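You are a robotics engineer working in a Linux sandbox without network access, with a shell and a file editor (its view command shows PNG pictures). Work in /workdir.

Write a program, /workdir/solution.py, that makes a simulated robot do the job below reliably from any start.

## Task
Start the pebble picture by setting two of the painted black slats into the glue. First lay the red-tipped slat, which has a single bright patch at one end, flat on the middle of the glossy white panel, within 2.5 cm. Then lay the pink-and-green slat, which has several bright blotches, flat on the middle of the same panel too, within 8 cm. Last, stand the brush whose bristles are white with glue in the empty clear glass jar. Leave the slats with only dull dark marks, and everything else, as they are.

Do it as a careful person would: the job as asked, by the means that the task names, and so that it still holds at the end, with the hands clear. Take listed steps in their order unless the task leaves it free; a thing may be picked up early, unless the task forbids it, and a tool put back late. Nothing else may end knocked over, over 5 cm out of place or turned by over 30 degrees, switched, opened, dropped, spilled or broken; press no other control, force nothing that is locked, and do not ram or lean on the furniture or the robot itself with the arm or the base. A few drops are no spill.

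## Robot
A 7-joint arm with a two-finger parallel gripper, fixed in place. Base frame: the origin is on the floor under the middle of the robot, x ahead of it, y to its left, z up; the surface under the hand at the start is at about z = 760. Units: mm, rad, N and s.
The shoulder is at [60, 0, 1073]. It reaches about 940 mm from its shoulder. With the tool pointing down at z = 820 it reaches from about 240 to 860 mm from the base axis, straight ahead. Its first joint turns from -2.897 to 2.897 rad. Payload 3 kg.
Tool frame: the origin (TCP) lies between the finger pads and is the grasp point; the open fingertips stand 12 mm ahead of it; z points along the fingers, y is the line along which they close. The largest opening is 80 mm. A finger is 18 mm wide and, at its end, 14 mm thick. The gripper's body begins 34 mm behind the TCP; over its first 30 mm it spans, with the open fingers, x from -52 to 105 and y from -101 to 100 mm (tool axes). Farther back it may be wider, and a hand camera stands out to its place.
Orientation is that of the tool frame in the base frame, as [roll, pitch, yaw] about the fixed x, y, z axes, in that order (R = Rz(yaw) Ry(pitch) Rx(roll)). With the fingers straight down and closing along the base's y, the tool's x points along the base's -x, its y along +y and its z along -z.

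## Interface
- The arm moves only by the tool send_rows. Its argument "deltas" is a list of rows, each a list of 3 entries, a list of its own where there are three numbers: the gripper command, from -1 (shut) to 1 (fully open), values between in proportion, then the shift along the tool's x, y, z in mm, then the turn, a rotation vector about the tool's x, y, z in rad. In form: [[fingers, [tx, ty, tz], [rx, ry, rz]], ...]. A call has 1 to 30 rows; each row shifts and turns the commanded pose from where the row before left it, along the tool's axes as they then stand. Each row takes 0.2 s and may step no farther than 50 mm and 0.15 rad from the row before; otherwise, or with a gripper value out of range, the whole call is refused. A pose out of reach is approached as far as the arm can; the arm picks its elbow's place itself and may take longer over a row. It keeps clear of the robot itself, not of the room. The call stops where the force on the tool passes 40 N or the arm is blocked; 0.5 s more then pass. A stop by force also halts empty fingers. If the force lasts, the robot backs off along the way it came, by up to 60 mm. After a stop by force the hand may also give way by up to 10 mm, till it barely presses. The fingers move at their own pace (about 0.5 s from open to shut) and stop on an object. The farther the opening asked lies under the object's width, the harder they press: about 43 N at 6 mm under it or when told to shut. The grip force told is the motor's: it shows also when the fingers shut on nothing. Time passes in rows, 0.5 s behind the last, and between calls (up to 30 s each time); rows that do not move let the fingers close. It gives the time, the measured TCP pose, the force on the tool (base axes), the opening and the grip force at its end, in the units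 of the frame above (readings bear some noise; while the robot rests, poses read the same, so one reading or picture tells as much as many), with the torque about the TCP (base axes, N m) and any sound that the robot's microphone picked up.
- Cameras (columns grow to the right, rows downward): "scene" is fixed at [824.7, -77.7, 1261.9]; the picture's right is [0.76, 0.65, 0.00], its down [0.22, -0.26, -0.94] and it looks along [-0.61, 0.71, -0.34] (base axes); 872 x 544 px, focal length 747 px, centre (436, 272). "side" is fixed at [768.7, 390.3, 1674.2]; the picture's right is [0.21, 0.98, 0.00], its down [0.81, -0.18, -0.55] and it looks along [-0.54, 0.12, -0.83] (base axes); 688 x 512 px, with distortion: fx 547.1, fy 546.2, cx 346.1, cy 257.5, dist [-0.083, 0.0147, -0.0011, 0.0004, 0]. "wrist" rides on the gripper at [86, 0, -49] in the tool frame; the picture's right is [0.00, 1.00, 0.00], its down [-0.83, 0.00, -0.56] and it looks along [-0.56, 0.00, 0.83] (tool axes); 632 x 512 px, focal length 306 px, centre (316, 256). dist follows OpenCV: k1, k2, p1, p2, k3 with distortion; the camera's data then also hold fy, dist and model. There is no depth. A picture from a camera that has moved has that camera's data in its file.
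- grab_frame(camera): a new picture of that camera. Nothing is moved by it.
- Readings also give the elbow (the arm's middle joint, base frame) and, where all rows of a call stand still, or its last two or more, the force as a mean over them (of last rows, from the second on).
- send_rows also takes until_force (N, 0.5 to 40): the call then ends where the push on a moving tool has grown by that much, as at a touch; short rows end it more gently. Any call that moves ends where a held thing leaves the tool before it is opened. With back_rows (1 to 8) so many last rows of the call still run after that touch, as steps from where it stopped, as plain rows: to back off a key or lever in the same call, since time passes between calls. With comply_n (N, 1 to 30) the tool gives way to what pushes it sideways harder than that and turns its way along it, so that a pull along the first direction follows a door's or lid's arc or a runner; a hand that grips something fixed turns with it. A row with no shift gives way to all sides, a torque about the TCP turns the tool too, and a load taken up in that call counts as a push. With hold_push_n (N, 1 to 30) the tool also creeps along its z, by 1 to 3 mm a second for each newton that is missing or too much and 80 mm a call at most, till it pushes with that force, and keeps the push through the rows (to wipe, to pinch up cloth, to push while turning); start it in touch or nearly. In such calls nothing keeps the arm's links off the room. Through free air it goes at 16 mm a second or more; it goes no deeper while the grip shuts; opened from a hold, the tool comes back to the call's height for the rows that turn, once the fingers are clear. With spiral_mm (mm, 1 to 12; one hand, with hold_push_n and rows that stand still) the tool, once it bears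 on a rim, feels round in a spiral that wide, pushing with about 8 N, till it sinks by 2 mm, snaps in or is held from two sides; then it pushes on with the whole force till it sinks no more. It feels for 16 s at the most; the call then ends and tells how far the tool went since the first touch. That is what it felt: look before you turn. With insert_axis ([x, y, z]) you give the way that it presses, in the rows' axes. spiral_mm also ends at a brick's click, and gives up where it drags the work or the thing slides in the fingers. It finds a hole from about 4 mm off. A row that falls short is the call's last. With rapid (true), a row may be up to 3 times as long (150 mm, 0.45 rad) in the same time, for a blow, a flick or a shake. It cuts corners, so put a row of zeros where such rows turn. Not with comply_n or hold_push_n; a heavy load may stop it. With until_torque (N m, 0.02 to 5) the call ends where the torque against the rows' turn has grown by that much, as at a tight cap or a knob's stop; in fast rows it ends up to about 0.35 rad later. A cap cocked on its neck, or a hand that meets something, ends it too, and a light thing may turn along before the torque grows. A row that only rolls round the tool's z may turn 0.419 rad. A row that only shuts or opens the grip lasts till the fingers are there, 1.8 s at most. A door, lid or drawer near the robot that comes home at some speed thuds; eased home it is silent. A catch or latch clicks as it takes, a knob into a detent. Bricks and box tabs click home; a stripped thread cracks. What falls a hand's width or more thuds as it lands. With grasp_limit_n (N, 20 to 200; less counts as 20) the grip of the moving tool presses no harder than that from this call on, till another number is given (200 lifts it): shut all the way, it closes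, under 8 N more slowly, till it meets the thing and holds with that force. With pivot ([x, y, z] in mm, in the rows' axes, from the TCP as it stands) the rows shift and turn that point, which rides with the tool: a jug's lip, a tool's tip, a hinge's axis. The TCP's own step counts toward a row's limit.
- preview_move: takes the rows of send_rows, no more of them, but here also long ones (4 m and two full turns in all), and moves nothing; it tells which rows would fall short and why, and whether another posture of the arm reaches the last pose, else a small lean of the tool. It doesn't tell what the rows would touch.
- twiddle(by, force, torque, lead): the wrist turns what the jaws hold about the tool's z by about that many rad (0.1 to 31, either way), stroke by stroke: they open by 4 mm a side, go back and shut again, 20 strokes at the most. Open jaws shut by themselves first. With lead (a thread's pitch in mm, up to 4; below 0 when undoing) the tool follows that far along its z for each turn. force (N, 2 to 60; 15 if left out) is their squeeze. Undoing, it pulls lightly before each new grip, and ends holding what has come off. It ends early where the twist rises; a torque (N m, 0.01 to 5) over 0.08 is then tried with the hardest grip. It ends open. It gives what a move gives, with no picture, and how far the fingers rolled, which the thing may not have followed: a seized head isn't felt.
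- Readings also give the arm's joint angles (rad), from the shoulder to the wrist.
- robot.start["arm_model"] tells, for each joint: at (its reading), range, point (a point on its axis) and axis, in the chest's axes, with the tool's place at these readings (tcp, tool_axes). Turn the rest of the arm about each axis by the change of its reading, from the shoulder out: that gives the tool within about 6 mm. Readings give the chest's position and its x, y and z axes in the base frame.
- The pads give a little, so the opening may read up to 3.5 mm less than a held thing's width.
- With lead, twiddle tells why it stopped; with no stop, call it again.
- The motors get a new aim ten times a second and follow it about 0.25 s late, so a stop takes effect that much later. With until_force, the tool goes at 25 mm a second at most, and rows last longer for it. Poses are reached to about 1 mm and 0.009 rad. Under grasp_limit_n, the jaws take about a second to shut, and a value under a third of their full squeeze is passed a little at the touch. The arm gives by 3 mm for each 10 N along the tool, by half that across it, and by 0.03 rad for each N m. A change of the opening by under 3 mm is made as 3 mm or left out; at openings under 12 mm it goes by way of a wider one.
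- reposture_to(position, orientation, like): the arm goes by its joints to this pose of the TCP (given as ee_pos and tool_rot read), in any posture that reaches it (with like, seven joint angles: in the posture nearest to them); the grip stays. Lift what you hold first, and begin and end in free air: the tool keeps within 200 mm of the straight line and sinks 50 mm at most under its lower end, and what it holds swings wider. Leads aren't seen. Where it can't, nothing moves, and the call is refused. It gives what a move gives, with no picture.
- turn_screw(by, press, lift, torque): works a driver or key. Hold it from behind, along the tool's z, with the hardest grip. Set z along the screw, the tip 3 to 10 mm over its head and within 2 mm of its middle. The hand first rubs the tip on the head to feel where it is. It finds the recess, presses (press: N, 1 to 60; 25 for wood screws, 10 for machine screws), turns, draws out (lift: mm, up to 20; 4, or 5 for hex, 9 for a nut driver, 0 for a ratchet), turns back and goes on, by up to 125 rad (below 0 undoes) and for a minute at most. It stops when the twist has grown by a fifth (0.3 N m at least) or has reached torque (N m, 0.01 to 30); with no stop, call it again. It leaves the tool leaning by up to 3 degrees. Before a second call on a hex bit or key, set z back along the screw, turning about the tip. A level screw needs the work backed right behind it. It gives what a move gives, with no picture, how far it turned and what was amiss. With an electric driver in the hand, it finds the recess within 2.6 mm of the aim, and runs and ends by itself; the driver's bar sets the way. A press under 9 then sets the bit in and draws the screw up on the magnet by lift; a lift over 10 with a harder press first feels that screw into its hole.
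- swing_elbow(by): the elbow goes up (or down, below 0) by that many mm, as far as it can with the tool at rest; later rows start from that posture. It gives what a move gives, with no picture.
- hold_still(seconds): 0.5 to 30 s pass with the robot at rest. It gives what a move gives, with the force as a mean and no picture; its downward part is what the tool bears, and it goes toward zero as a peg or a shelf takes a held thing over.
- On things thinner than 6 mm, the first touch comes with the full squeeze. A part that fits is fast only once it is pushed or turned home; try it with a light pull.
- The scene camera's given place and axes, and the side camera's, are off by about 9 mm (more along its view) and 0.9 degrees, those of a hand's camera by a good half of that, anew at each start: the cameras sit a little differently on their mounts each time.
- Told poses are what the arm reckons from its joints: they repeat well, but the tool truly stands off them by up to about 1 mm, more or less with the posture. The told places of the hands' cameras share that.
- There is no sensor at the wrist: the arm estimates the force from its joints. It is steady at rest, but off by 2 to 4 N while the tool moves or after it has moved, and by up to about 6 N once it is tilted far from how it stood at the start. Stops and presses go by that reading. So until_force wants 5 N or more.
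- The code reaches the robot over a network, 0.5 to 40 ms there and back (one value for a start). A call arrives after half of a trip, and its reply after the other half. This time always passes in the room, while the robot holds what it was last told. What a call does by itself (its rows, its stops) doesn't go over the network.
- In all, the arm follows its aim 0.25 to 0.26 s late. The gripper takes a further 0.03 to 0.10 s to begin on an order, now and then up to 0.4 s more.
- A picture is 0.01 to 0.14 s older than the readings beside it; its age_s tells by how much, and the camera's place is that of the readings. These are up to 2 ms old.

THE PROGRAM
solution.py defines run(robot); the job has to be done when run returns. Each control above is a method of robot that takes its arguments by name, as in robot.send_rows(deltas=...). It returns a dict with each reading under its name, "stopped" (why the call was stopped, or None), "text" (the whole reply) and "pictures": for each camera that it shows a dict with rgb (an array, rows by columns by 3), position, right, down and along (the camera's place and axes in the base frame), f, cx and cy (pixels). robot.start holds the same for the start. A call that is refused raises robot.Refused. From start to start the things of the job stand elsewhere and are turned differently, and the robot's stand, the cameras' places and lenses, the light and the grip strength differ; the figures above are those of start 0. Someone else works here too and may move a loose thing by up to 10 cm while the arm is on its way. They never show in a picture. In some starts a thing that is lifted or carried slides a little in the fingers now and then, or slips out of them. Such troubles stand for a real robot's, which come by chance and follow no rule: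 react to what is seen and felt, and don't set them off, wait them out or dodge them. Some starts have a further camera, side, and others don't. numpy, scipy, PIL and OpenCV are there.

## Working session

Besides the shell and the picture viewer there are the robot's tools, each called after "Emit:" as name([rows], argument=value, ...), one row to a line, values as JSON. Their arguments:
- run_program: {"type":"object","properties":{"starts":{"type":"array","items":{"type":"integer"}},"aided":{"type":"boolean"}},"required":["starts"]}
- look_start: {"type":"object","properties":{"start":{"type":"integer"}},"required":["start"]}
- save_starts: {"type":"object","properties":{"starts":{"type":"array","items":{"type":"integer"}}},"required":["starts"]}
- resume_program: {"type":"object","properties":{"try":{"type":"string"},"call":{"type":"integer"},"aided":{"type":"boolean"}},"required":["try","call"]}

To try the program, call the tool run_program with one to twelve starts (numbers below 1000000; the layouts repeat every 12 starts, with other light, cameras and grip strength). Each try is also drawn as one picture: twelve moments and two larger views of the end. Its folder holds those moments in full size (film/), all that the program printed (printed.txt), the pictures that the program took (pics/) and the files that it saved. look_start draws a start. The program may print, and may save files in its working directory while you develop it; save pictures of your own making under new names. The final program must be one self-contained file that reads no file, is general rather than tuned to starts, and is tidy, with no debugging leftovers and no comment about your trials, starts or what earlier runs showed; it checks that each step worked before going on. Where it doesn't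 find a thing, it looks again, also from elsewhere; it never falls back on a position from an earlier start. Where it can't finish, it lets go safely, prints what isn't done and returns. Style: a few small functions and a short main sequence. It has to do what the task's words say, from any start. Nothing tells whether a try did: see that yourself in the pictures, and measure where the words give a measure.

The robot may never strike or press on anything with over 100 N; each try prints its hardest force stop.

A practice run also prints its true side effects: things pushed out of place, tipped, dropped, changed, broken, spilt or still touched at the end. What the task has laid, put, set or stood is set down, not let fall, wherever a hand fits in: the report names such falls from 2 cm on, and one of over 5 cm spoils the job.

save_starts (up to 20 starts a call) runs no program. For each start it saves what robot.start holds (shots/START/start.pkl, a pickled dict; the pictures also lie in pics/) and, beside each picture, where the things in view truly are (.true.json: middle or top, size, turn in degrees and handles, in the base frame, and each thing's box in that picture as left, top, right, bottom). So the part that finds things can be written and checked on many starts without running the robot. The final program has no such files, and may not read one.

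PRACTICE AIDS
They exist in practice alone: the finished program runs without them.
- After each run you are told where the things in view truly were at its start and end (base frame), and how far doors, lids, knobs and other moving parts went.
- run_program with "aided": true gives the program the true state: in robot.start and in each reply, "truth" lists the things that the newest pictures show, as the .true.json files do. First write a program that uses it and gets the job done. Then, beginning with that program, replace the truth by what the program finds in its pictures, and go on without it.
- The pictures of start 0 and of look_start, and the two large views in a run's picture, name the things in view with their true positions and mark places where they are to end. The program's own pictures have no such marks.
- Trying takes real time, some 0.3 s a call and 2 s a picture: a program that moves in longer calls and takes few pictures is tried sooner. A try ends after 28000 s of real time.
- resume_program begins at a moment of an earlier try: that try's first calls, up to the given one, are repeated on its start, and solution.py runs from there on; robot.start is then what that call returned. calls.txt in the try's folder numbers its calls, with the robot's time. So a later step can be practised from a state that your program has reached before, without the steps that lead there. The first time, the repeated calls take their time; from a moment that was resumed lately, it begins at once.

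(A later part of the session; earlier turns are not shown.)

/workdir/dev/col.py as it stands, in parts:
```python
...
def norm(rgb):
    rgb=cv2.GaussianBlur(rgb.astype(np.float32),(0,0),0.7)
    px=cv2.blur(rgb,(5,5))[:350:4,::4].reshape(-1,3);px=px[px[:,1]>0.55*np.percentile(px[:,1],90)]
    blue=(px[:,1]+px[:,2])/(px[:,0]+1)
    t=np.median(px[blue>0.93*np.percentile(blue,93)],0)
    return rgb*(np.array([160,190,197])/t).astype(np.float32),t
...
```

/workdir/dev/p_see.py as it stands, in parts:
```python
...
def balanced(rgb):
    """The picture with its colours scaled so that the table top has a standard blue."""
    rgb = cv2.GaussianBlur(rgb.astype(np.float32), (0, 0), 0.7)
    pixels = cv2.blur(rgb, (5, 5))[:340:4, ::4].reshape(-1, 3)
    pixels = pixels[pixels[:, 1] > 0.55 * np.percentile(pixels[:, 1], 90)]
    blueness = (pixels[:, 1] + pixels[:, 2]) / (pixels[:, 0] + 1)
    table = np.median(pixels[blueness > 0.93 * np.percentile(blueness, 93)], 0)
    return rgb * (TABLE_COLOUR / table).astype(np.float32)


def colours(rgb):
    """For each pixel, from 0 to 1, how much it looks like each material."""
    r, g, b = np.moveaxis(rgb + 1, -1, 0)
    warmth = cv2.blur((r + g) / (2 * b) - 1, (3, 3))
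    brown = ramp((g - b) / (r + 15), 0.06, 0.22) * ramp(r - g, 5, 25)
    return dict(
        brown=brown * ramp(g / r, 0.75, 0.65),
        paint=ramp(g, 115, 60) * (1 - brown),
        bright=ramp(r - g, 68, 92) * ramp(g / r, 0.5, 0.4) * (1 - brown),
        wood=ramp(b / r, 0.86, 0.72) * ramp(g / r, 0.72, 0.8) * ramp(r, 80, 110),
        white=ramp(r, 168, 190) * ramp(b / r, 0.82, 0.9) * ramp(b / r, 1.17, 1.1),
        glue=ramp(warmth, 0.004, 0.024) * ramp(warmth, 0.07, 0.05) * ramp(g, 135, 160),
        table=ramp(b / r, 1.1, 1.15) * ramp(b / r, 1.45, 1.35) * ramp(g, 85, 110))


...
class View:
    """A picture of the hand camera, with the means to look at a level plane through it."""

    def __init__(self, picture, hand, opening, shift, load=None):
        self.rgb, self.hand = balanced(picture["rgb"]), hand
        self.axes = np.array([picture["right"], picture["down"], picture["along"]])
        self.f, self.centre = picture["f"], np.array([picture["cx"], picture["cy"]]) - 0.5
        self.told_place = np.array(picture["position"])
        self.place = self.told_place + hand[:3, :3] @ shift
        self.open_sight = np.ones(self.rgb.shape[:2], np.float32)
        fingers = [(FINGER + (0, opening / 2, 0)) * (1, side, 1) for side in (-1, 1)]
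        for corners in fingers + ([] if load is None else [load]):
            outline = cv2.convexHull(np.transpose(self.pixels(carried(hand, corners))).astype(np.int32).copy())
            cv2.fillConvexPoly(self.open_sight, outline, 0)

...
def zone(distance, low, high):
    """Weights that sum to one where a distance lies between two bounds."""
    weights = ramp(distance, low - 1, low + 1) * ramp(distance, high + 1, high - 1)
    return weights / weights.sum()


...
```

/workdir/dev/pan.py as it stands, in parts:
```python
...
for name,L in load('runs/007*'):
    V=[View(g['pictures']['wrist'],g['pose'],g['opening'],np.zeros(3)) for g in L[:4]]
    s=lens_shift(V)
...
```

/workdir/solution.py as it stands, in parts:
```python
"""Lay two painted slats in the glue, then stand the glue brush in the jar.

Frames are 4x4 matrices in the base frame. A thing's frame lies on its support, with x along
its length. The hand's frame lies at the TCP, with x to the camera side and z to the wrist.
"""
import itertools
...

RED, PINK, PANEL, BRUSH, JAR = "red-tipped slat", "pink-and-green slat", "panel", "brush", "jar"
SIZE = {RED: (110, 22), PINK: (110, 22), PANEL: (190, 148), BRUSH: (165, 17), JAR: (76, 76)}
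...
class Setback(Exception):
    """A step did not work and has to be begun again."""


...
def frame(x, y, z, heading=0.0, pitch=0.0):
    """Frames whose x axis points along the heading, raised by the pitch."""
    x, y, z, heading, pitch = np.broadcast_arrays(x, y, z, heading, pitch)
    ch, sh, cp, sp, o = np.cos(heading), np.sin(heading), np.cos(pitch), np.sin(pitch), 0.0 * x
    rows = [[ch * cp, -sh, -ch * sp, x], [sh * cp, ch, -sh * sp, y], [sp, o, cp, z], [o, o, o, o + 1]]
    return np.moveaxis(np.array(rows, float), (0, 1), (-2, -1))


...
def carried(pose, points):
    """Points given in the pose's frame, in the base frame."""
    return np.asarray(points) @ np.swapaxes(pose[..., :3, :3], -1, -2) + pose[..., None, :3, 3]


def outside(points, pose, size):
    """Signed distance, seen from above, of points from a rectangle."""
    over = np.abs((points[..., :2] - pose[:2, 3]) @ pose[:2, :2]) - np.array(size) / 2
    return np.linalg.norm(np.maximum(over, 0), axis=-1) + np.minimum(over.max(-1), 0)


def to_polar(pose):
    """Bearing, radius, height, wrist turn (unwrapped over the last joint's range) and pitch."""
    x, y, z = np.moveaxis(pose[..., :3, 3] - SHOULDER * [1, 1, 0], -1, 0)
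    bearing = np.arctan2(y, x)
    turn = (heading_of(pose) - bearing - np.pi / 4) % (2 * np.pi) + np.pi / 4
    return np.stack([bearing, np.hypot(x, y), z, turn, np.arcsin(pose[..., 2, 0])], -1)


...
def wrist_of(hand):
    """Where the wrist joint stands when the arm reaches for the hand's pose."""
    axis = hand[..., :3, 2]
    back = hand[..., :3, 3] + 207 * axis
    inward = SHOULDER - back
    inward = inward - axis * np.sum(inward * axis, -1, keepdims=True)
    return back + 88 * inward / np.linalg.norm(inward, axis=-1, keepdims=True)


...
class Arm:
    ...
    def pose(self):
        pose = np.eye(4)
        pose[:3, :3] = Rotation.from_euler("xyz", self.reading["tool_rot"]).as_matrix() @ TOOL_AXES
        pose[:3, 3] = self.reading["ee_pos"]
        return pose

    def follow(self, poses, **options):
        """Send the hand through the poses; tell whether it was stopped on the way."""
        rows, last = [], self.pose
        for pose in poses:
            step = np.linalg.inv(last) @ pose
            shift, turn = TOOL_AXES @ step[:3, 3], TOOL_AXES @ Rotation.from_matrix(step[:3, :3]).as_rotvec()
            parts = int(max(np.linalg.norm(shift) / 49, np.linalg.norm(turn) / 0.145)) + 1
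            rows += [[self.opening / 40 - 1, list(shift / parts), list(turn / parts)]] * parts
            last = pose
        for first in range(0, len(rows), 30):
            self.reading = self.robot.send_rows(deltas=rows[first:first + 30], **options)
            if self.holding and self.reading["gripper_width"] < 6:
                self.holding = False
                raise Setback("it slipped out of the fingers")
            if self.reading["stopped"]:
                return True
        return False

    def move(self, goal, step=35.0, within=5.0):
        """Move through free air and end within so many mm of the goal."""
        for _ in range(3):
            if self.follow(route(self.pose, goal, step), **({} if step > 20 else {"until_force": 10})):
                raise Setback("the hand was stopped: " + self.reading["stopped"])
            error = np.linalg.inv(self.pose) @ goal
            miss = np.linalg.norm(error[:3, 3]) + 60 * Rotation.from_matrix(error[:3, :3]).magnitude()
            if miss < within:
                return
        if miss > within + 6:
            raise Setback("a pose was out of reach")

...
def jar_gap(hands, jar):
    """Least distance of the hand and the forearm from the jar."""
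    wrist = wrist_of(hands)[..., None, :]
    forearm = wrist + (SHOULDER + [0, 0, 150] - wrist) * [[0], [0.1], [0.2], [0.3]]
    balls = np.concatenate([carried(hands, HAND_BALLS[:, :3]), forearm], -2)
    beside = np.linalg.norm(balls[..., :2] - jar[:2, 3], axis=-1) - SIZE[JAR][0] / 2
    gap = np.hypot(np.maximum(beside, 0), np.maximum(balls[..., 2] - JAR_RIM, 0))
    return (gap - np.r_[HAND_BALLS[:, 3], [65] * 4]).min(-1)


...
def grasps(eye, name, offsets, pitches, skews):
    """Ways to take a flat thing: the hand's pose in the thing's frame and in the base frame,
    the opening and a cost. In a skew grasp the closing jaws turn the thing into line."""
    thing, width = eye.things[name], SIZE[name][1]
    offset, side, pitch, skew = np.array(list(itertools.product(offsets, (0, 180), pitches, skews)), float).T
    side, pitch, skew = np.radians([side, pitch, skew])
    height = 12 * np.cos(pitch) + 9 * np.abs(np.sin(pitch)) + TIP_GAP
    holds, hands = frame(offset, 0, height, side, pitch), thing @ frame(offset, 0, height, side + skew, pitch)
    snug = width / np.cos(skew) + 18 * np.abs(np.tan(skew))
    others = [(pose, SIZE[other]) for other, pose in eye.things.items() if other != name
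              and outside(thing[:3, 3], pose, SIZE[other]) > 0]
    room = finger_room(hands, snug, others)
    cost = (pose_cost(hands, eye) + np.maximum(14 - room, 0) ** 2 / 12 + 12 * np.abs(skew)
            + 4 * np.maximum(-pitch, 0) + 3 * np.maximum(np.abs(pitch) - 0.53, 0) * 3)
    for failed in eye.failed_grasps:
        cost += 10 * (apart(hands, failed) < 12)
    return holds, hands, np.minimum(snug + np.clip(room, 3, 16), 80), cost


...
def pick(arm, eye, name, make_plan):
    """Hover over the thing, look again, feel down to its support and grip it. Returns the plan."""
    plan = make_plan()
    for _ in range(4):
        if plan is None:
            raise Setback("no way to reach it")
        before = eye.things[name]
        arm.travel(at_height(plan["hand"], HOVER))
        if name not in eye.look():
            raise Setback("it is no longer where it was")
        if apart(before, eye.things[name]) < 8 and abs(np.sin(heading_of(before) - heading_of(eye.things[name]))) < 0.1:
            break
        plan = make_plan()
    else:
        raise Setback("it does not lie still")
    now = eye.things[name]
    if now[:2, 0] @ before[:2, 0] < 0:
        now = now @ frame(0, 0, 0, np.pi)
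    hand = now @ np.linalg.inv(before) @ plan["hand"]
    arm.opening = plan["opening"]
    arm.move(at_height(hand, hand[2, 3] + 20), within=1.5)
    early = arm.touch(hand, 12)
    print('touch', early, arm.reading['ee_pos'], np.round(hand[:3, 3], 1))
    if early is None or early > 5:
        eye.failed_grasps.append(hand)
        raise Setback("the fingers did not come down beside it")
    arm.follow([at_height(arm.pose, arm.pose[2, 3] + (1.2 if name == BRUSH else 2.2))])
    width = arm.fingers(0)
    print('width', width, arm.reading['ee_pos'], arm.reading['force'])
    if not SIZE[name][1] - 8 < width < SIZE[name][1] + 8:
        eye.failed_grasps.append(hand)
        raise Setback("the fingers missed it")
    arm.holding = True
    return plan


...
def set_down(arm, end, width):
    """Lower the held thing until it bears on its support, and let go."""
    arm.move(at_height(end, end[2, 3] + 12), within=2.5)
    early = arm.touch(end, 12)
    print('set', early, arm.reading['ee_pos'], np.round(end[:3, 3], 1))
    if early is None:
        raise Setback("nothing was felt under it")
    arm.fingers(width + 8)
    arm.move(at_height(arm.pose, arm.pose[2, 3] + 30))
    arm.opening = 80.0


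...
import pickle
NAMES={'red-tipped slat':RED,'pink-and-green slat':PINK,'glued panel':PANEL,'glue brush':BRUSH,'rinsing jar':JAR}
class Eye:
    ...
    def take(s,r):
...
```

View /tmp/a.png

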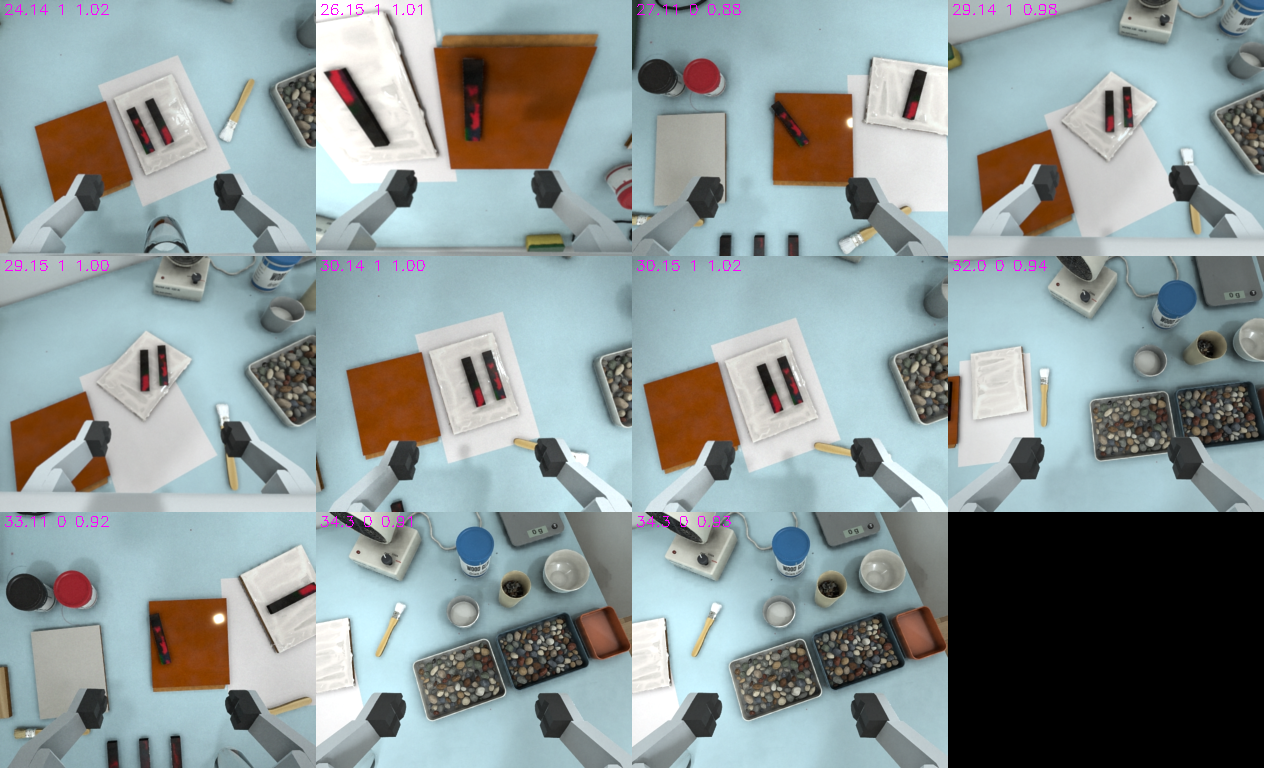

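```bash
cd /workdir; cat > dev/sol.py <<'E'
"""Lay two painted slats in the glue, then stand the glue brush in the jar.

Frames are 4x4 matrices in the base frame, in mm. A thing's frame lies on its support, with x along
its length. The hand's frame lies at the TCP, with x to the camera's side and z to the wrist.
"""
import itertools

import cv2
import numpy as np
from scipy import ndimage, optimize
from scipy.spatial.transform import Rotation

RED, PINK, PANEL, BRUSH, JAR = "red-tipped slat", "pink-and-green slat", "glued panel", "glue brush", "glass jar"
SIZE = {RED: (110, 22), PINK: (110, 22), PANEL: (190, 148), BRUSH: (165, 17), JAR: (76, 76)}
TOLERANCE = {RED: 20, PINK: 75}
TABLE, BOARD, JAR_FLOOR, JAR_RIM = 760.0, 768.0, 767.0, 855.0
HOVER, HIGH = 890.0, 1000.0
TIP_GAP, BRUSH_LEAN = 2.0, np.radians(22)
TABLE_COLOUR = np.array([160.0, 190.0, 197.0])

SHOULDER, MAX_STRETCH = np.array([60.0, 0.0, 1073.0]), 714.0
TOOL_AXES = np.diag([1.0, -1.0, -1.0])
LENS = np.array([86.0, 0.0, 49.0])
OPEN_PADS = np.array([(1.1, -44.7, -1.7), (1.1, 44.7, -1.7)])
FINGER = np.array([(x, y, z) for x in (-13, 13)
                   for y, z in ((-2, -14), (17, -14), (-2, 10), (32, 25), (32, 40), (2, 40))])
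HAND_BALLS = np.array([(0, y, z, r) for y in range(-84, 85, 28) for z, r in ((52, 19), (85, 27))]
                      + [(-40, y, z, 15) for y in (-12, 12) for z in (65, 85)]
                      + [(94, 0, 75, 24), (55, 0, 95, 12), (0, 0, 145, 52), (0, 0, 210, 55)], float)


class Setback(Exception):
    """A step did not work and has to be begun again."""


# ---------------------------------------------------------------- geometry

def combinations(*values):
    return np.array(list(itertools.product(*values)), float).T


def frame(x, y, z, heading=0.0, pitch=0.0):
    """Frames whose x axis points along the heading, raised by the pitch."""
    x, y, z, heading, pitch = np.broadcast_arrays(x, y, z, heading, pitch)
    ch, sh, cp, sp, o = np.cos(heading), np.sin(heading), np.cos(pitch), np.sin(pitch), 0.0 * x
    rows = [[ch * cp, -sh, -ch * sp, x], [sh * cp, ch, -sh * sp, y], [sp, o, cp, z], [o, o, o, o + 1]]
    return np.moveaxis(np.array(rows, float), (0, 1), (-2, -1))


def at_height(pose, z):
    pose = pose.copy()
    pose[..., 2, 3] = z
    return pose


def raised(pose, by):
    return at_height(pose, pose[..., 2, 3] + by)


def heading_of(pose):
    return np.arctan2(-pose[..., 0, 1], pose[..., 1, 1])


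def apart(a, b):
    return np.linalg.norm(a[..., :2, 3] - b[..., :2, 3], axis=-1)


def carried(pose, points):
    """Points given in the pose's frame, in the base frame."""
    return np.asarray(points) @ np.swapaxes(pose[..., :3, :3], -1, -2) + pose[..., None, :3, 3]


def outline(name):
    """Points along both long sides of a thing, in its own frame."""
    return combinations(np.linspace(-0.5, 0.5, 7) * SIZE[name][0], np.array([-0.5, 0.5]) * SIZE[name][1], [0]).T


def outside(points, pose, size):
    """Signed distance, seen from above, of points from a rectangle."""
    over = np.abs((points[..., :2] - pose[:2, 3]) @ pose[:2, :2]) - np.array(size) / 2
    return np.linalg.norm(np.maximum(over, 0), axis=-1) + np.minimum(over.max(-1), 0)


def to_polar(pose):
    """Bearing, radius, height, wrist turn (unwrapped over the last joint's range) and pitch."""
    x, y, z = np.moveaxis(pose[..., :3, 3] - SHOULDER * [1, 1, 0], -1, 0)
    bearing = np.arctan2(y, x)
    turn = (heading_of(pose) - bearing - np.pi / 4) % (2 * np.pi) + np.pi / 4
    return np.stack([bearing, np.hypot(x, y), z, turn, np.arcsin(pose[..., 2, 0])], -1)


def from_polar(bearing, radius, z, turn, pitch):
    x, y = SHOULDER[0] + radius * np.cos(bearing), SHOULDER[1] + radius * np.sin(bearing)
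    return frame(x, y, z, bearing + turn, pitch)


def wrist_of(hand):
    """Where the wrist joint stands when the arm reaches for the hand's pose."""
    axis = hand[..., :3, 2]
    back = hand[..., :3, 3] + 207 * axis
    inward = SHOULDER - back
    inward = inward - axis * np.sum(inward * axis, -1, keepdims=True)
    return back + 88 * inward / np.linalg.norm(inward, axis=-1, keepdims=True)


def stretch(hand):
    return np.linalg.norm(wrist_of(hand) - SHOULDER, axis=-1)


def drawn_in(polar, limit=MAX_STRETCH - 15):
    """Poses from polar coordinates, nearer to the shoulder where they would be out of reach."""
    bearing, radius, *rest = np.transpose(polar)
    for _ in range(5):
        radius = radius - np.maximum(stretch(from_polar(bearing, radius, *rest)) - limit, 0)
    return from_polar(bearing, radius, *rest)


def route(start, end, step=35.0):
    """Poses from start to end, round the shoulder."""
    a, b = to_polar(start), to_polar(end)
    d = b - a
    length = np.linalg.norm([d[0] * max(a[1], b[1]), d[1], d[2]])
    count = int(max(length / step, np.hypot(d[0] + d[3], d[4]) / 0.11)) + 1
    return drawn_in(np.linspace(a, b, count + 1)[1:], max(MAX_STRETCH - 15, stretch(start), stretch(end)) + 1)


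# ---------------------------------------------------------------- the arm

class Arm:
    def __init__(self, robot):
        self.robot, self.reading, self.opening = robot, robot.start, 80.0
        self.load = self.taken_at = None

    @property
    def pose(self):
        pose = np.eye(4)
        pose[:3, :3] = Rotation.from_euler("xyz", self.reading["tool_rot"]).as_matrix() @ TOOL_AXES
        pose[:3, 3] = self.reading["ee_pos"]
        return pose

    def fingers(self, opening):
        self.opening, self.load = opening, None
        self.reading = self.robot.send_rows(deltas=[[opening / 40 - 1, [0, 0, 0], [0, 0, 0]]] * 3)
        return self.reading["gripper_width"]

    def follow(self, poses, **options):
        """Send the hand through the poses; tell whether it was stopped on the way."""
        rows, last = [], self.pose
        for pose in poses:
            step = np.linalg.inv(last) @ pose
            shift, turn = TOOL_AXES @ step[:3, 3], TOOL_AXES @ Rotation.from_matrix(step[:3, :3]).as_rotvec()
            parts = int(max(np.linalg.norm(shift) / 49, np.linalg.norm(turn) / 0.145)) + 1
            rows += [[self.opening / 40 - 1, list(shift / parts), list(turn / parts)]] * parts
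            last = pose
        for first in range(0, len(rows), 30):
            self.reading = self.robot.send_rows(deltas=rows[first:first + 30], **options)
            if self.load and (self.reading["gripper_width"] < 4 or "left the tool" in str(self.reading["stopped"])):
                self.fingers(20)
                raise Setback("it slipped out of the fingers")
            if self.reading["stopped"]:
                return True
        return False

    def move(self, goal, within=6.0, gently=False):
        """Move through free air and end within so many mm of the goal."""
        for _ in range(3):
            way = route(self.pose, goal, 10 if gently else 35)
            if self.follow(way, **({"until_force": 10} if gently else {})):
                raise Setback("the hand was stopped on its way")
            error = np.linalg.inv(self.pose) @ goal
            miss = np.linalg.norm(error[:3, 3]) + 60 * Rotation.from_matrix(error[:3, :3]).magnitude()
            if miss < within:
                return
        if miss > within + 6:
            raise Setback("a pose was out of reach")

    def rise(self, z):
        if self.pose[2, 3] < min(z, HOVER) - 4:
            self.move(at_height(self.pose, min(z, HOVER)), within=10)
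        if self.pose[2, 3] < z - 10:
            self.move(drawn_in(to_polar(at_height(self.pose, z))), within=25)

    def swing(self, goal):
        """Take the open hand high over the table to a pose, in the arm's easiest posture."""
        self.rise(HIGH)
        if self.opening < 80:
            self.fingers(80)
        bearing, _, _, turn, _ = to_polar(goal)
        angles = Rotation.from_matrix(goal[:3, :3] @ TOOL_AXES).as_euler("xyz")
        for _ in range(2):
            try:
                self.reading = self.robot.reposture_to(position=list(goal[:3, 3]), orientation=list(angles),
                                                       like=[bearing, 0.3, 0, 1.7, 0, 1.2, np.pi - turn])
                break
            except self.robot.Refused:
                self.follow(route(self.pose, goal))
        if self.reading["stopped"]:
            raise Setback("the hand was stopped on its way")

    def touch(self, goal, beyond):
        """Feel slowly down to the goal or so far beyond it; tell whether something was met."""
        return self.follow(route(self.pose, raised(goal, -beyond), 2.5), until_force=6)


# ---------------------------------------------------------------- pictures

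def ramp(value, none, full):
    return np.clip((value - none) / (full - none), 0, 1).astype(np.float32)


def balanced(rgb):
    """The picture with its colours scaled so that the table top has a standard blue."""
    rgb = cv2.GaussianBlur(rgb.astype(np.float32), (0, 0), 0.7)
    pixels = cv2.blur(rgb, (5, 5))[:340:4, ::4].reshape(-1, 3) + 1
    pixels = pixels[pixels[:, 1] > 0.55 * np.percentile(pixels[:, 1], 90)]
    blueness = (pixels[:, 1] + pixels[:, 2]) / pixels[:, 0]
    table = np.median(pixels[blueness > 0.93 * np.percentile(blueness, 93)], 0) - 0.99
    return rgb * (TABLE_COLOUR / table).astype(np.float32)


def materials(rgb):
    """For each pixel, from 0 to 1, how much it looks like each material."""
    r, g, b = np.moveaxis(rgb + 1, -1, 0)
    warmth = cv2.blur((r + g) / (2 * b) - 1, (3, 3))
    brown = ramp((g - b) / (r + 15), 0.06, 0.22) * ramp(r - g, 5, 25)
    return dict(board=brown * ramp(g / r, 0.75, 0.65),
                paint=ramp(g, 115, 60) * (1 - brown),
                bright=ramp(r - g, 68, 92) * ramp(g / r, 0.5, 0.4) * (1 - brown),
                wood=ramp(b / r, 0.86, 0.72) * ramp(g / r, 0.72, 0.8) * ramp(r, 80, 110),
                white=ramp(r, 168, 190) * ramp(b / r, 0.82, 0.9) * ramp(b / r, 1.17, 1.1),
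                glue=ramp(warmth, 0.004, 0.024) * ramp(warmth, 0.07, 0.05) * ramp(g, 135, 160),
                table=ramp(b / r, 1.1, 1.15) * ramp(b / r, 1.45, 1.35) * ramp(g, 85, 110))


class View:
    """A picture of the hand camera, with the means to look at a level plane through it."""

    def __init__(self, picture, arm, correction):
        self.rgb, self.hand, self.told = balanced(picture["rgb"]), arm.pose, np.eye(4)
        self.told[:3] = np.transpose([picture[key] for key in ("right", "down", "along", "position")])
        self.f, self.centre = picture["f"], np.array([picture["cx"], picture["cy"]]) - 0.5
        self.camera = self.told @ correction
        self.open_sight = np.ones(self.rgb.shape[:2], np.float32)
        for side in (-1, 1):
            corners = carried(self.hand, (FINGER + (0, arm.reading["gripper_width"] / 2, 0)) * (1, side, 1))
            cv2.fillConvexPoly(self.open_sight, cv2.convexHull(np.int32(self.pixels(corners))), 0)

    def pixels(self, points):
        local = (points - self.camera[:3, 3]) @ self.camera[:3, :3]
        return self.f * local[..., :2] / np.maximum(local[..., 2:], 1) + self.centre

    def ray(self, pixel):
        """The way that a pixel looks, in the camera's axes."""
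        return np.r_[(pixel - self.centre) / self.f, 1]

    def flat(self, pose, half_length, half_width, step):
        """The plane of a pose as seen from straight above: its materials, its shading and what is in sight."""
        x, y = np.meshgrid(np.arange(-half_length, half_length + 0.01, step),
                           np.arange(-half_width, half_width + 0.01, step))
        pixels = np.float32(self.pixels(carried(pose, np.stack([x, y, 0 * x], -1))))
        blur = 0.4 * step * self.f / (self.camera[2, 3] - pose[2, 3])
        rgb = cv2.remap(cv2.GaussianBlur(self.rgb, (0, 0), blur), pixels, None, cv2.INTER_LINEAR)
        seen = cv2.remap(self.open_sight, pixels, None, cv2.INTER_LINEAR) > 0.99
        grey = rgb.mean(-1) + 1
        layers = dict(materials(rgb), line=ramp(grey / ndimage.grey_closing(grey, int(12 / step) | 1), 0.93, 0.7),
                      relief=np.clip((grey / cv2.GaussianBlur(grey, (0, 0), 4 / step) - 1) / 0.035, -1, 1))
        return dict({name: layer * seen for name, layer in layers.items()}, seen=seen, grey=grey, x=x, y=y)


def find_pads(views):
    """The open finger pads, which stay dark in all pictures: their places and rays in the camera's axes."""
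    dark = np.uint8(np.max([view.rgb.mean(-1) for view in views], 0) < 95)
    _, _, stats, middles = cv2.connectedComponentsWithStats(cv2.morphologyEx(dark, cv2.MORPH_OPEN, np.ones((7, 7))))
    middles = middles[np.abs(stats[:, cv2.CC_STAT_AREA] - 3900) < 1600]
    view, pads = views[-1], []
    for place in carried(view.hand, OPEN_PADS):
        pads += [((place - view.told[:3, 3]) @ view.told[:3, :3], view.ray(middle))
                 for middle in middles if np.linalg.norm(middle - view.pixels(place)) < 60]
    return pads


def calibrate(pads, sightings):
    """The correction of the camera's told mount that best fits the pads and repeated sightings of resting things."""
    stays, told, rays, heights = (np.array(column) for column in zip(*sightings)) if sightings else [None] * 4

    def correction(values):
        matrix = frame(*values[:3])
        matrix[:3, :3] = Rotation.from_rotvec(values[3:] / 600).as_matrix()
        return matrix

    def misfits(values):
        mount = correction(values)
        errors = [values / 6] + [1.5 * np.cross(place - mount[:3, 3], mount[:3, :3] @ ray) for place, ray in pads]
        if sightings:
            cameras, together = told @ mount, stays[:, None] == stays
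            ways = np.einsum("nij,nj->ni", cameras[:, :3, :3], rays)
            spots = cameras[:, :2, 3] + ways[:, :2] * ((heights - cameras[:, 2, 3]) / ways[:, 2])[:, None]
            errors.append(np.ravel(spots - together @ spots / together.sum(1, keepdims=True)) / 1.5)
        return np.concatenate(errors)

    return correction(optimize.least_squares(misfits, np.zeros(6), loss="soft_l1").x)


# ---------------------------------------------------------------- finding things

def zone(distance, low, high):
    """Weights that sum to one where a distance lies between two bounds."""
    weights = ramp(distance, low - 1, low + 1) * ramp(distance, high + 1, high - 1)
    return weights / weights.sum()


def box(x, y, left, right, half_width):
    return np.maximum(np.maximum(left - x, x - right), np.abs(y) - half_width)


def slat_pattern(x, y):
    edge = box(x, y, -55, 55, 11)
    ends = np.where((np.abs(y) < 10) & (np.abs(x) > 45), edge, 99)
    return {"paint": 0.75 * (zone(edge, -99, -1) - zone(edge, 1, 6)) + 0.25 * (zone(ends, -9, -1) - zone(ends, 1, 7))}


def brush_pattern(x, y):
    handle, head = box(x, y, -82, 33, 7.5 + 2.5 * ramp(x, 0, 15)), box(x, y, 34, 81, 11)
    return {"wood": 0.8 * (zone(handle, -99, -1) - zone(handle, 1.5, 9)) - 0.5 * zone(head, -99, 0),
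            "white": 0.1 * zone(head, -99, -2),
            "relief": 0.1 * (zone(head, -4, -1) - zone(np.where(x > 38, head, 99), 1.5, 4))}


def panel_pattern(x, y):
    edge = box(x, y, -94, 94, 73.5)
    return {"glue": zone(edge, -15, 0) - zone(edge, 0, 15)}


def jar_pattern(x, y):
    radius = np.hypot(x, y)
    return {"line": zone(radius, 34.5, 37.5) - 0.5 * zone(radius, 40, 45) - 0.3 * zone(radius, -9, 31)}


def is_slat(view, pose, one_patch):
    """Bright paint, either gathered at one end or spread along the slat."""
    face = view.flat(pose, 52, 8, 1.0)
    at_one_end = abs(np.sum(face["bright"] * face["x"])) > 22 * face["bright"].sum()
    return view.flat(pose, 61, 14, 2.0)["seen"].mean() > 0.98 and face["bright"].mean() > 0.05 and at_one_end == one_patch


def is_glue_brush(view, pose):
    """White bristles, and enough in sight beyond the handle to know that they are not at that end."""
    bristles, beyond = view.flat(pose @ frame(69, 0, 0), 10, 5, 1.0), view.flat(pose @ frame(-108, 0, 0), 24, 8, 2.0)
    return (view.flat(pose, 88, 11, 2.0)["seen"].mean() > 0.98 and beyond["seen"].mean() > 0.5
            and bristles["wood"].mean() < 0.1 and bristles["white"].mean() > 0.3)


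def is_glued_panel(view, pose):
    """Streaky, and lighter than the table round it."""
    face, around = view.flat(pose, 84, 64, 2.0), view.flat(pose, 170, 150, 4.0)
    if view.flat(pose, 101, 77, 4.0)["seen"].mean() < 0.9 or not (around["table"] > 0.8).any():
        return False
    light, table = np.percentile(face["grey"], 75), np.percentile(around["grey"][around["table"] > 0.8], 75)
    return light > 185 and light / table + 0.3 * np.abs(face["relief"]).mean() > 1.07


def is_glass_jar(view, pose):
    """A thin dark rim nearly all the way round, with the table showing through the middle."""
    top = view.flat(pose, 46, 46, 1.0)
    radius, sector = np.hypot(top["x"], top["y"]), np.int32(np.arctan2(top["y"], top["x"]) * 18 / np.pi + 18)
    rim = ndimage.maximum(top["line"] * (np.abs(radius - 36) < 3), sector, range(36))
    through = (top["table"] + top["white"] + top["wood"] + top["board"])[radius < 30].mean()
    steep = apart(pose, view.camera) < 0.8 * (view.camera[2, 3] - JAR_RIM)
    return steep and np.mean(rim > 0.35) > 0.72 and through > 0.4


# Each thing's pattern, its test, the height where it shows, the search's step and turns, and the least score.
LOOKS = {RED: (slat_pattern, lambda view, pose: is_slat(view, pose, True), BOARD + 4, 3.0, range(0, 180, 9), 0.76),
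         PINK: (slat_pattern, lambda view, pose: is_slat(view, pose, False), BOARD + 4, 3.0, range(0, 180, 9), 0.76),
         BRUSH: (brush_pattern, is_glue_brush, TABLE + 6, 3.0, range(0, 360, 8), 0.6),
         PANEL: (panel_pattern, is_glued_panel, BOARD, 5.0, range(0, 180, 8), 0.55),
         JAR: (jar_pattern, is_glass_jar, JAR_RIM - 1, 2.0, [0], 0.28)}


def matches(view, name, centre, reach, step, turns, least):
    """Poses within reach of a centre where a thing's pattern fits, the best first."""
    pattern, _, height = LOOKS[name][:3]
    half, reach = step * np.ceil((np.hypot(*SIZE[name]) / 2 + 16) / step), step * np.ceil(reach / step)
    layers = view.flat(frame(*centre, height), reach + half, reach + half, step)
    x, y = np.meshgrid(*[np.arange(-half, half + 0.01, step, dtype=np.float32)] * 2)
    scores = []
    for turn in turns:
        weights = pattern(x * np.cos(turn) + y * np.sin(turn), y * np.cos(turn) - x * np.sin(turn))
        scores.append(sum(cv2.matchTemplate(layers[key], weights[key], cv2.TM_CCORR) for key in weights))
    score, best = np.max(scores, 0), np.argmax(scores, 0)
    peaks = np.argwhere((score > least) & (score == ndimage.maximum_filter(score, int(30 / step) | 1)))
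    return [frame(*(centre + (i * step - reach, j * step - reach)), height, turns[best[j, i]])
            for j, i in sorted(peaks, key=lambda peak: -score[tuple(peak)])]


def detect(view, name, centre, reach):
    """The pose of a thing within reach of a centre, at the height where it shows, or None."""
    _, test, _, step, turns, least = LOOKS[name]
    for rough in matches(view, name, centre, reach, step, np.radians(turns), 0.75 * least)[:8]:
        near = heading_of(rough) + np.radians(range(-6, 7) if len(turns) > 1 else turns)
        for pose in matches(view, name, rough[:2, 3], 2 * step, step / 3, near, least)[:1]:
            if test(view, pose):
                return pose
    return None


def lookout(bearing, radius, z, turn):
    """The hand's pose that holds the camera over a spot, looking down."""
    return drawn_in(to_polar(from_polar(bearing, np.clip(radius, 430, 720), z, turn, 0.45) @ frame(*-LENS)), 680)


class Eye:
    """Keeps where the things were last seen, and learns how the hand camera truly sits."""

    def __init__(self, arm):
        self.arm, self.correction = arm, np.eye(4)
        self.things, self.stays, self.sightings, self.failed_grasps = {}, {}, [], []
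        self.views = [View(arm.reading["pictures"]["wrist"], arm, self.correction)]
        self.first_bearing = to_polar(arm.pose)[0]
        self.pads = []

    def look(self, anywhere=()):
        """Take a picture and tell which things it shows; they are sought near their last places, or anywhere."""
        view = View(self.arm.robot.grab_frame(camera="wrist")["pictures"]["wrist"], self.arm, self.correction)
        self.views.append(view)
        if len(self.pads) != 2 and self.arm.opening == 80:
            self.pads = find_pads(self.views[:4])
            self.correction = calibrate(self.pads, self.sightings)
            view.camera = view.told @ self.correction
        seen = set()
        for name in set(anywhere) | set(self.things) - {self.arm.load}:
            centre, reach = (view.camera, 440) if name in anywhere else (self.things[name], 140)
            pose = detect(view, name, centre[:2, 3], reach)
            if pose is not None:
                self.note(name, pose, view)
                seen.add(name)
        self.correction = calibrate(self.pads, self.sightings)
        return seen

    def note(self, name, pose, view):
        if name not in self.stays or apart(pose, self.things[name]) > 15:
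            self.stays[name] = len(self.sightings)
        self.sightings.append((self.stays[name], view.told, view.ray(view.pixels(pose[:3, 3])), pose[2, 3]))
        self.things[name] = at_height(pose, TABLE if name in (BRUSH, JAR) else BOARD)

    def survey(self, names):
        """Look along the table, outward from what is known, until the named things have shown."""
        missing = set(names)
        for radius, z, turn in ((620, 1200, 1.5 * np.pi), (700, 1150, 0.5 * np.pi), (480, 1170, 0.5 * np.pi)):
            bearings = list(self.first_bearing + np.arange(-5, 6) * 0.25 + (radius - 620) / 700)
            while bearings:
                known = [to_polar(pose)[0] for pose in self.things.values()] or [self.first_bearing]
                bearing = min(bearings, key=lambda b: abs(b - np.mean(known)))
                bearings.remove(bearing)
                self.arm.swing(lookout(bearing, radius, z, turn))
                missing -= self.look(anywhere=missing)
                if not missing:
                    return
        raise Setback("cannot find the " + " and the ".join(sorted(missing)))

    def look_at(self, name):
        """Look down on a thing's last place, each time from another side, and yield what shows."""
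        bearing, radius = to_polar(self.things[name])[:2]
        side = np.sign(to_polar(self.arm.pose)[3] - np.pi) or 1
        for back, z, sign in ((0, 1130, side), (110, 1170, side), (-70, 1100, -side)):
            self.arm.swing(lookout(bearing, radius - back, z, np.pi + sign * np.pi / 2))
            yield self.look()

    def find(self, *names):
        """Get a fresh sight of each of the named things."""
        missing = set(names)
        for name in names:
            for seen in self.look_at(name) if name in missing & set(self.things) else ():
                missing -= seen
                if name in seen:
                    break
        if missing:
            self.survey(missing)

    def is_bare_table(self, poses):
        """For poses of the brush, whether one of the pictures shows only table on and round the place."""
        centre, bare = poses[:, :2, 3].mean(0), False
        ground = carried(poses, combinations(range(-100, 101, 10), range(-30, 31, 10), [0]).T)
        columns, rows = np.moveaxis((ground[..., :2] - centre + 600) / 5, -1, 0)
        for view in self.views[-12:]:
            table = view.flat(frame(*centre, TABLE), 600, 600, 5.0)["table"]
            bare = bare | (ndimage.map_coordinates(table, [rows, columns], order=1) > 0.5)
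        return bare.all(-1)


# ---------------------------------------------------------------- planning

def jar_gap(hands, jar):
    """Least distance of the hand and the forearm from the jar."""
    wrist = wrist_of(hands)[..., None, :]
    forearm = wrist + (SHOULDER + [0, 0, 150] - wrist) * [[0], [0.1], [0.2], [0.3]]
    balls = np.concatenate([carried(hands, HAND_BALLS[:, :3]), forearm], -2)
    beside = np.linalg.norm(balls[..., :2] - jar[:2, 3], axis=-1) - SIZE[JAR][0] / 2
    gap = np.hypot(np.maximum(beside, 0), np.maximum(balls[..., 2] - JAR_RIM, 0))
    return (gap - np.r_[HAND_BALLS[:, 3], [65] * 4]).min(-1)


def pose_cost(hands, eye):
    """How awkward poses of the hand are; infinite when out of reach or against the jar."""
    reach = np.maximum(stretch(hands), stretch(at_height(hands, np.maximum(hands[..., 2, 3], HOVER))))
    twist = np.abs(np.degrees(to_polar(hands)[..., 3]) - 225)
    gap = jar_gap(hands, eye.things[JAR])
    cost = (np.maximum(reach - 680, 0) ** 2 / 250 + np.maximum(420 - reach, 0) / 30
            + np.maximum(twist - 135, 0) / 8 + np.maximum(35 - gap, 0) / 4)
    return np.where((reach < MAX_STRETCH) & (reach > 330) & (twist < 158) & (gap > 10), cost, np.inf)


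def clearance(points, eye, ignore):
    """Least distance, over the last but one axis, of points from the known things."""
    return np.min([outside(points, pose, SIZE[name]).min(-1)
                   for name, pose in eye.things.items() if name not in ignore], 0)


def lies_on_panel(eye, name):
    return outside(eye.things[name][:3, 3], eye.things[PANEL], SIZE[PANEL]) < 0


def grasps(eye, name, offsets, pitches, skews):
    """Ways to take a flat thing: the hand's pose in the thing's frame and in the base frame,
    the opening and a cost. In a skew grasp the closing jaws turn the thing into line."""
    thing, (length, width) = eye.things[name], SIZE[name]
    offset, side, pitch, skew = combinations(offsets, (0, np.pi), np.radians(pitches), np.radians(skews))
    height = 12 * np.cos(pitch) + 9 * np.abs(np.sin(pitch)) + TIP_GAP
    holds, hands = frame(offset, 0, height, side, pitch), thing @ frame(offset, 0, height, side + skew, pitch)
    snug = width / np.cos(skew) + 18 * np.abs(np.tan(skew))
    tips = [combinations((-10, 0, 10), (-w / 2 - 14, -w / 2, w / 2, w / 2 + 14), [-8]).T for w in snug]
    room = clearance(carried(hands, tips), eye, (name, PANEL) if lies_on_panel(eye, name) else (name,))
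    hidden = length / 2 - offset * np.cos(side) + 12 > 102 + 135 * pitch
    cost = (pose_cost(hands, eye) + np.maximum(14 - room, 0) ** 2 / 12 + 12 * np.abs(skew) + 6 * hidden
            + 4 * np.maximum(-pitch, 0) + 9 * np.maximum(pitch - 0.53, 0))
    for failed in eye.failed_grasps:
        cost += 10 * (apart(hands, failed) < 12)
    return holds, hands, np.minimum(snug + np.clip(room, 3, 16), 80), cost


def best_transfer(eye, holds, hands, openings, costs, goals, goal_costs):
    """The cheapest pair of a grasp and a goal, or None."""
    best = dict(cost=np.inf)
    for i in np.argsort(costs):
        if costs[i] + goal_costs.min() >= best["cost"]:
            break
        ends = goals @ holds[i]
        turning = np.abs(to_polar(ends)[:, 3] - to_polar(hands[i])[3])
        totals = costs[i] + goal_costs + pose_cost(ends, eye) + 0.4 * turning
        j = np.argmin(totals)
        if totals[j] < best["cost"]:
            best = dict(cost=totals[j], hold=holds[i], hand=hands[i], opening=openings[i], goal=goals[j])
    return best if "hand" in best else None


def flat_transfer(eye, name, goals, goal_costs):
    """The best way to take a thing near its middle and lay it flat at one of the goals."""
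    holds, hands, openings, costs = grasps(eye, name, range(-40, 41 if name != BRUSH else 21, 10),
                                           (-15, 0, 10, 20, 30, 36), (0, -20, 20, -40, 40, -55, 55))
    costs += (holds[:, 0, 3] / 30) ** 2 + 3 * np.abs(holds[:, 2, 0])
    return best_transfer(eye, holds, hands, openings, costs, goals, goal_costs)


def slat_plan(eye, name):
    """The first slat goes to the panel's middle, the second beside it with room for a finger."""
    panel = eye.things[PANEL]
    if name == RED:
        back, turn = combinations((0, 6, 12), np.radians(range(0, 360, 10)))
        bearing, radius = to_polar(panel)[:2]
        goals = from_polar(bearing, radius - back, BOARD, heading_of(panel) + turn - bearing, 0)
        costs = back / 2 + np.abs(np.sin(2 * turn)) + 0.3 * np.abs(np.cos(turn))
    else:
        along, across, turn = combinations(range(-30, 31, 10), (-46, 46), (0, np.pi))
        goals = eye.things[RED] @ frame(along, across, 0, turn)
        costs = np.where(apart(goals, panel) < TOLERANCE[PINK] - 5, apart(goals, panel) / 10, np.inf)
    edges = carried(goals, outline(name))
    overhang = np.maximum(outside(edges, panel, SIZE[PANEL]).max(-1) + 5, 0)
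    crowding = np.maximum(22 - clearance(edges, eye, (name, PANEL)), 0)
    return flat_transfer(eye, name, goals, costs + overhang / 2 + crowding)


def jar_plan(eye):
    """Take the brush by the end of its handle and lean it in the jar, its bristles on the floor."""
    holds, hands, openings, costs = grasps(eye, BRUSH, (-62, -54, -46), (15, 22, 30), (0,))
    costs += np.where(holds[:, 0, 0] > 0, np.abs(holds[:, 0, 3] + 58) / 8 + 6 * (0.5 - holds[:, 2, 0]), np.inf)
    tips = frame(*eye.things[JAR][:2, 3], JAR_FLOOR, np.radians(range(0, 360, 10))) @ frame(16, 0, 0)
    goals = tips @ frame(0, 0, 0, 0, BRUSH_LEAN - np.pi / 2) @ frame(-SIZE[BRUSH][0] / 2, 0, -4.5)
    return best_transfer(eye, holds, hands, openings, costs, goals, np.zeros(len(goals)))


def parking_plan(eye):
    """Lay the brush on bare table, where its handle is easy to take."""
    brush = eye.things[BRUSH]
    goals = from_polar(*combinations(to_polar(brush)[0] + np.arange(-0.6, 0.61, 0.06), range(520, 761, 30),
                                     [TABLE], (-0.9, -0.6, -0.3, 0), [0]))
    costs = apart(goals, brush) / 60 + pose_cost(goals @ frame(-54, 0, 16, 0, 0.5), eye)
    free = eye.is_bare_table(goals) & (clearance(carried(goals, outline(BRUSH)), eye, (BRUSH,)) > 30)
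    return flat_transfer(eye, BRUSH, goals[free], costs[free]) if free.any() else None


# ---------------------------------------------------------------- the job

def hover_over(arm, eye, name, make_plan):
    """Bring the hand over a thing and look again; return the plan, fitted to where it is now."""
    for _ in range(3):
        plan, before = make_plan(), eye.things[name]
        if plan is None:
            raise Setback("it cannot be reached")
        arm.swing(drawn_in(to_polar(at_height(plan["hand"], HIGH))))
        seen = eye.look()
        arm.move(at_height(plan["hand"], HOVER))
        if name not in seen | eye.look():
            raise Setback("it is no longer where it was")
        now = eye.things[name]
        if name != BRUSH and now[:2, 0] @ before[:2, 0] < 0:
            now = now @ frame(0, 0, 0, np.pi)
        if apart(before, now) < 8 and now[:2, 0] @ before[:2, 0] > 0.995:
            return dict(plan, hand=now @ np.linalg.inv(before) @ plan["hand"])
    raise Setback("it does not lie still")


def pick(arm, eye, name, make_plan):
    """Feel down to the thing's support, keeping out of the glue, and grip it. Returns the plan."""
    plan = hover_over(arm, eye, name, make_plan)
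    hand, in_glue = plan["hand"], lies_on_panel(eye, name)
    hand = at_height(hand, BOARD + plan["hold"][2, 3]) if in_glue else hand
    eye.failed_grasps.append(hand)
    eye.stays.pop(name, None)
    arm.opening = plan["opening"]
    arm.move(raised(hand, 20), within=1.5, gently=True)
    if arm.touch(hand, 0 if in_glue else 14):
        arm.follow([raised(arm.pose, 1.0 if name == BRUSH else 2.2)])
    if abs(arm.fingers(0) - SIZE[name][1]) > 6:
        raise Setback("the fingers missed it")
    eye.failed_grasps.pop()
    arm.load, arm.taken_at = name, arm.pose
    return plan


def set_down(arm, end):
    """Lower the held thing until it bears on its support, let go and lift the hand off."""
    arm.move(raised(end, 14), within=2.5)
    if not arm.touch(end, 14):
        raise Setback("nothing was felt under it")
    arm.fingers(arm.reading["gripper_width"] + 10)
    arm.rise(HOVER)


def transfer(arm, eye, name, make_plan):
    """Pick a thing up, carry it as low as the jar allows and lay it flat at the plan's goal."""
    plan = pick(arm, eye, name, make_plan)
    end, jar = plan["goal"] @ plan["hold"], eye.things[JAR]
    for z in np.linspace(BOARD + 30 + plan["hold"][2, 3], HOVER + 10, 4):
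        way = route(at_height(arm.pose, z), at_height(end, z))
        if jar_gap(way, jar).min() > 25 and apart(way, jar).min() > 150:
            break
    eye.things[name] = plan["goal"]
    arm.rise(z)
    arm.move(at_height(end, z))
    set_down(arm, end)


def lower_into_jar(arm, eye, plan):
    """Look at the jar once more, tip the held brush into it and let go when the bristles bear."""
    planned, heading = eye.things[JAR], heading_of(plan["goal"])
    arm.rise(HOVER + 30)
    arm.move(frame(*planned[:2, 3], HIGH + 10, heading) @ frame(-22, 0, 0, 0, np.radians(15)), within=15)
    if JAR not in eye.look():
        raise Setback("the jar is no longer where it was")
    end = frame(*(eye.things[JAR] - planned)[:3, 3]) @ plan["goal"] @ plan["hold"]
    arm.move(raised(frame(-12 * np.cos(heading), -12 * np.sin(heading), 0) @ end, JAR_RIM + 22 - JAR_FLOOR), within=3)
    arm.move(raised(end, 15), gently=True)
    if not arm.touch(end, 14):
        raise Setback("nothing was felt under it")
    arm.fingers(45)
    arm.move(arm.pose @ frame(0, 0, 60))


def stand_brush(arm, eye):
    eye.find(JAR, BRUSH)
    direct = jar_plan(eye)
    if (direct is None or direct["cost"] > 12) and parking_plan(eye):
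        transfer(arm, eye, BRUSH, lambda: parking_plan(eye))
        eye.find(BRUSH)
    lower_into_jar(arm, eye, pick(arm, eye, BRUSH, lambda: jar_plan(eye)))


def brush_stands(eye):
    """Whether the handle shows inside the jar's rim."""
    eye.find(JAR)
    top = eye.views[-1].flat(at_height(eye.things[JAR], JAR_RIM), 30, 30, 1.0)
    return top["wood"][np.hypot(top["x"], top["y"]) < 30].sum() > 100


def slat_lies(eye, name):
    """Whether a slat lies near enough to the panel's middle, wholly on it and on nothing else."""
    eye.find(PANEL, name)
    slat, panel = eye.things[name], eye.things[PANEL]
    edges = carried(slat, outline(name))
    return (apart(slat, panel) < TOLERANCE[name] and outside(edges, panel, SIZE[PANEL]).max() < 8
            and clearance(edges, eye, (name, PANEL)) > -3)


def is_done(eye, name):
    return brush_stands(eye) if name == BRUSH else slat_lies(eye, name)


def recover(arm):
    """Put back what is held, or failing that set it down where it is, and take the hand up."""
    for back in (True, False):
        try:
            if arm.load and back:
                arm.rise(arm.pose[2, 3] + 110)
                arm.move(at_height(arm.taken_at, arm.pose[2, 3]), within=40)
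                set_down(arm, arm.taken_at)
            elif arm.load:
                arm.touch(at_height(arm.pose, TABLE), 0)
            if arm.opening < 20:
                arm.fingers(arm.reading["gripper_width"] + 12)
            return arm.rise(HIGH)
        except Setback:
            pass


def complete(arm, eye, name):
    """Work at one step until it is seen to be done; tell whether it is."""
    trusted = True
    for _ in range(8):
        try:
            if is_done(eye, name) and (trusted or name == BRUSH):
                return True
            if name == BRUSH:
                stand_brush(arm, eye)
            else:
                transfer(arm, eye, name, lambda: slat_plan(eye, name))
            trusted = True
        except Setback as setback:
            print(f"Setback with the {name}: {setback}.")
            trusted = trusted and "slipped" not in str(setback)
            recover(arm)
    return False


def run(robot):
    arm = Arm(robot)
    eye = Eye(arm)
    try:
        eye.survey(SIZE)
        for name in (RED, PINK, BRUSH) * 2:
            if not complete(arm, eye, name):
                raise Setback(f"the {name} is not in its place")
        print("Both slats lie in the glue and the brush stands in the jar.")
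    except (Setback, robot.Refused) as setback:
        print(f"The job is not done: {setback}.")
        recover(arm)
E
cat > dev/hook.py <<'E'


import pickle as _pickle, builtins as _b, time as _time
_NAMES={'red-tipped slat':RED,'pink-and-green slat':PINK,'glued panel':PANEL,'glue brush':BRUSH,'rinsing jar':JAR}
_run=run;_F=open('trace.txt','w');_T={};_S={}
def _log(*a): _b.print(*a,file=_F,flush=True)
def print(*a): _log('##',*a);_b.print(*a)
def _truth(g,spy):
    for t in g.get('truth',[]):
        n=_NAMES.get(t['name'])
        if n is None or (n==PANEL and 'top' not in t): continue
        c=t.get('centre',t.get('top'))
        if n in _T and np.abs(np.subtract(_T[n].get('centre',_T[n].get('top')),c)).max()>2: _log('   TRUTH',n[:5],c,t['yaw'],t.get('tilt'))
        _T[n]=t
class _Spy:
    def __init__(s,r): s.r=r;s.start=r.start;s.n=0;s.Refused=r.Refused;_truth(r.start,s)
    def __getattr__(s,k):
        def call(**a):
            try: g=getattr(s.r,k)(**a)
            except s.r.Refused as e: _log('REFUSED',k,str(e)[:150]);raise
            s.n+=1;_truth(g,s);_S['g']=g
            if 'ee_pos' in g: _log(s.n,k[:4],len(a.get('deltas',[])),g['clock'],np.round(g['ee_pos'],1).tolist(),'w',g['gripper_width'],'F',np.round(g['force']).astype(int).tolist(),'q',np.round(g['joint angles'],1).tolist(),(g['stopped'] or '')[:60],g.get('sound',''),'SHORT' if 'out of reach' in g['text'] else '')
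            return g
        return call
_look=Eye.look
def _look2(s,anywhere=()):
    seen=_look(s,anywhere);g=_S['g'];o=''
    for n in sorted(seen):
        o+=' '+n[:7].replace(' ','')
        if n in _T:
            t=_T[n];c=t.get('centre',t.get('top'));y=np.radians(t['yaw'])+(0 if n==BRUSH else np.pi/2);d=(s.things[n][:2,3]-c[:2])@frame(0,0,0,y)[:2,:2]
            o+='(%.0f,%.0f)'%tuple(d)
        else: o+='[%.0f,%.0f]'%tuple(s.things[n][:2,3])
    _log(s.arm.robot.n,'look',len(s.views)-2,o,'pads',len(s.pads),np.round(s.correction[:3,3],1).tolist())
    _pickle.dump(dict(pictures=g['pictures'],reading={k:v for k,v in s.arm.reading.items() if k in('ee_pos','tool_rot','gripper_width')},known=dict(_T),things=dict(s.things),seen=seen,load=s.arm.load,correction=s.views[-1].camera,),open('views.pkl','ab'))
    return seen
Eye.look=_look2
_pick=pick
def pick(arm,eye,name,make_plan):
    def mp():
        p=make_plan()
        if p: _log('PLAN',name[:7],'cost %.1f'%p['cost'],'hand',(to_polar(p['hand'])*[57.3,1,1,57.3,57.3]).round().tolist(),'off',p['hold'][0,3],'skew %.0f'%np.degrees(np.arcsin(np.sin(heading_of(p['hand'])-heading_of(eye.things[name])))),'open %.0f'%p['opening'],'end',(to_polar(p['goal']@p['hold'])*[57.3,1,1,57.3,57.3]).round().tolist())
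        return p
    return _pick(arm,eye,name,mp)
def run(robot):
    t=_time.process_time()
    try: _run(_Spy(robot))
    except Exception:
        import traceback;print(traceback.format_exc()[-700:])
    _log('cpu',round(_time.process_time()-t,1))
E
cat dev/sol.py dev/hook.py > solution.py; python -c "import solution"; rm -f trace.txt; wc -l dev/sol.py
```

```text
755 dev/sol.py
```

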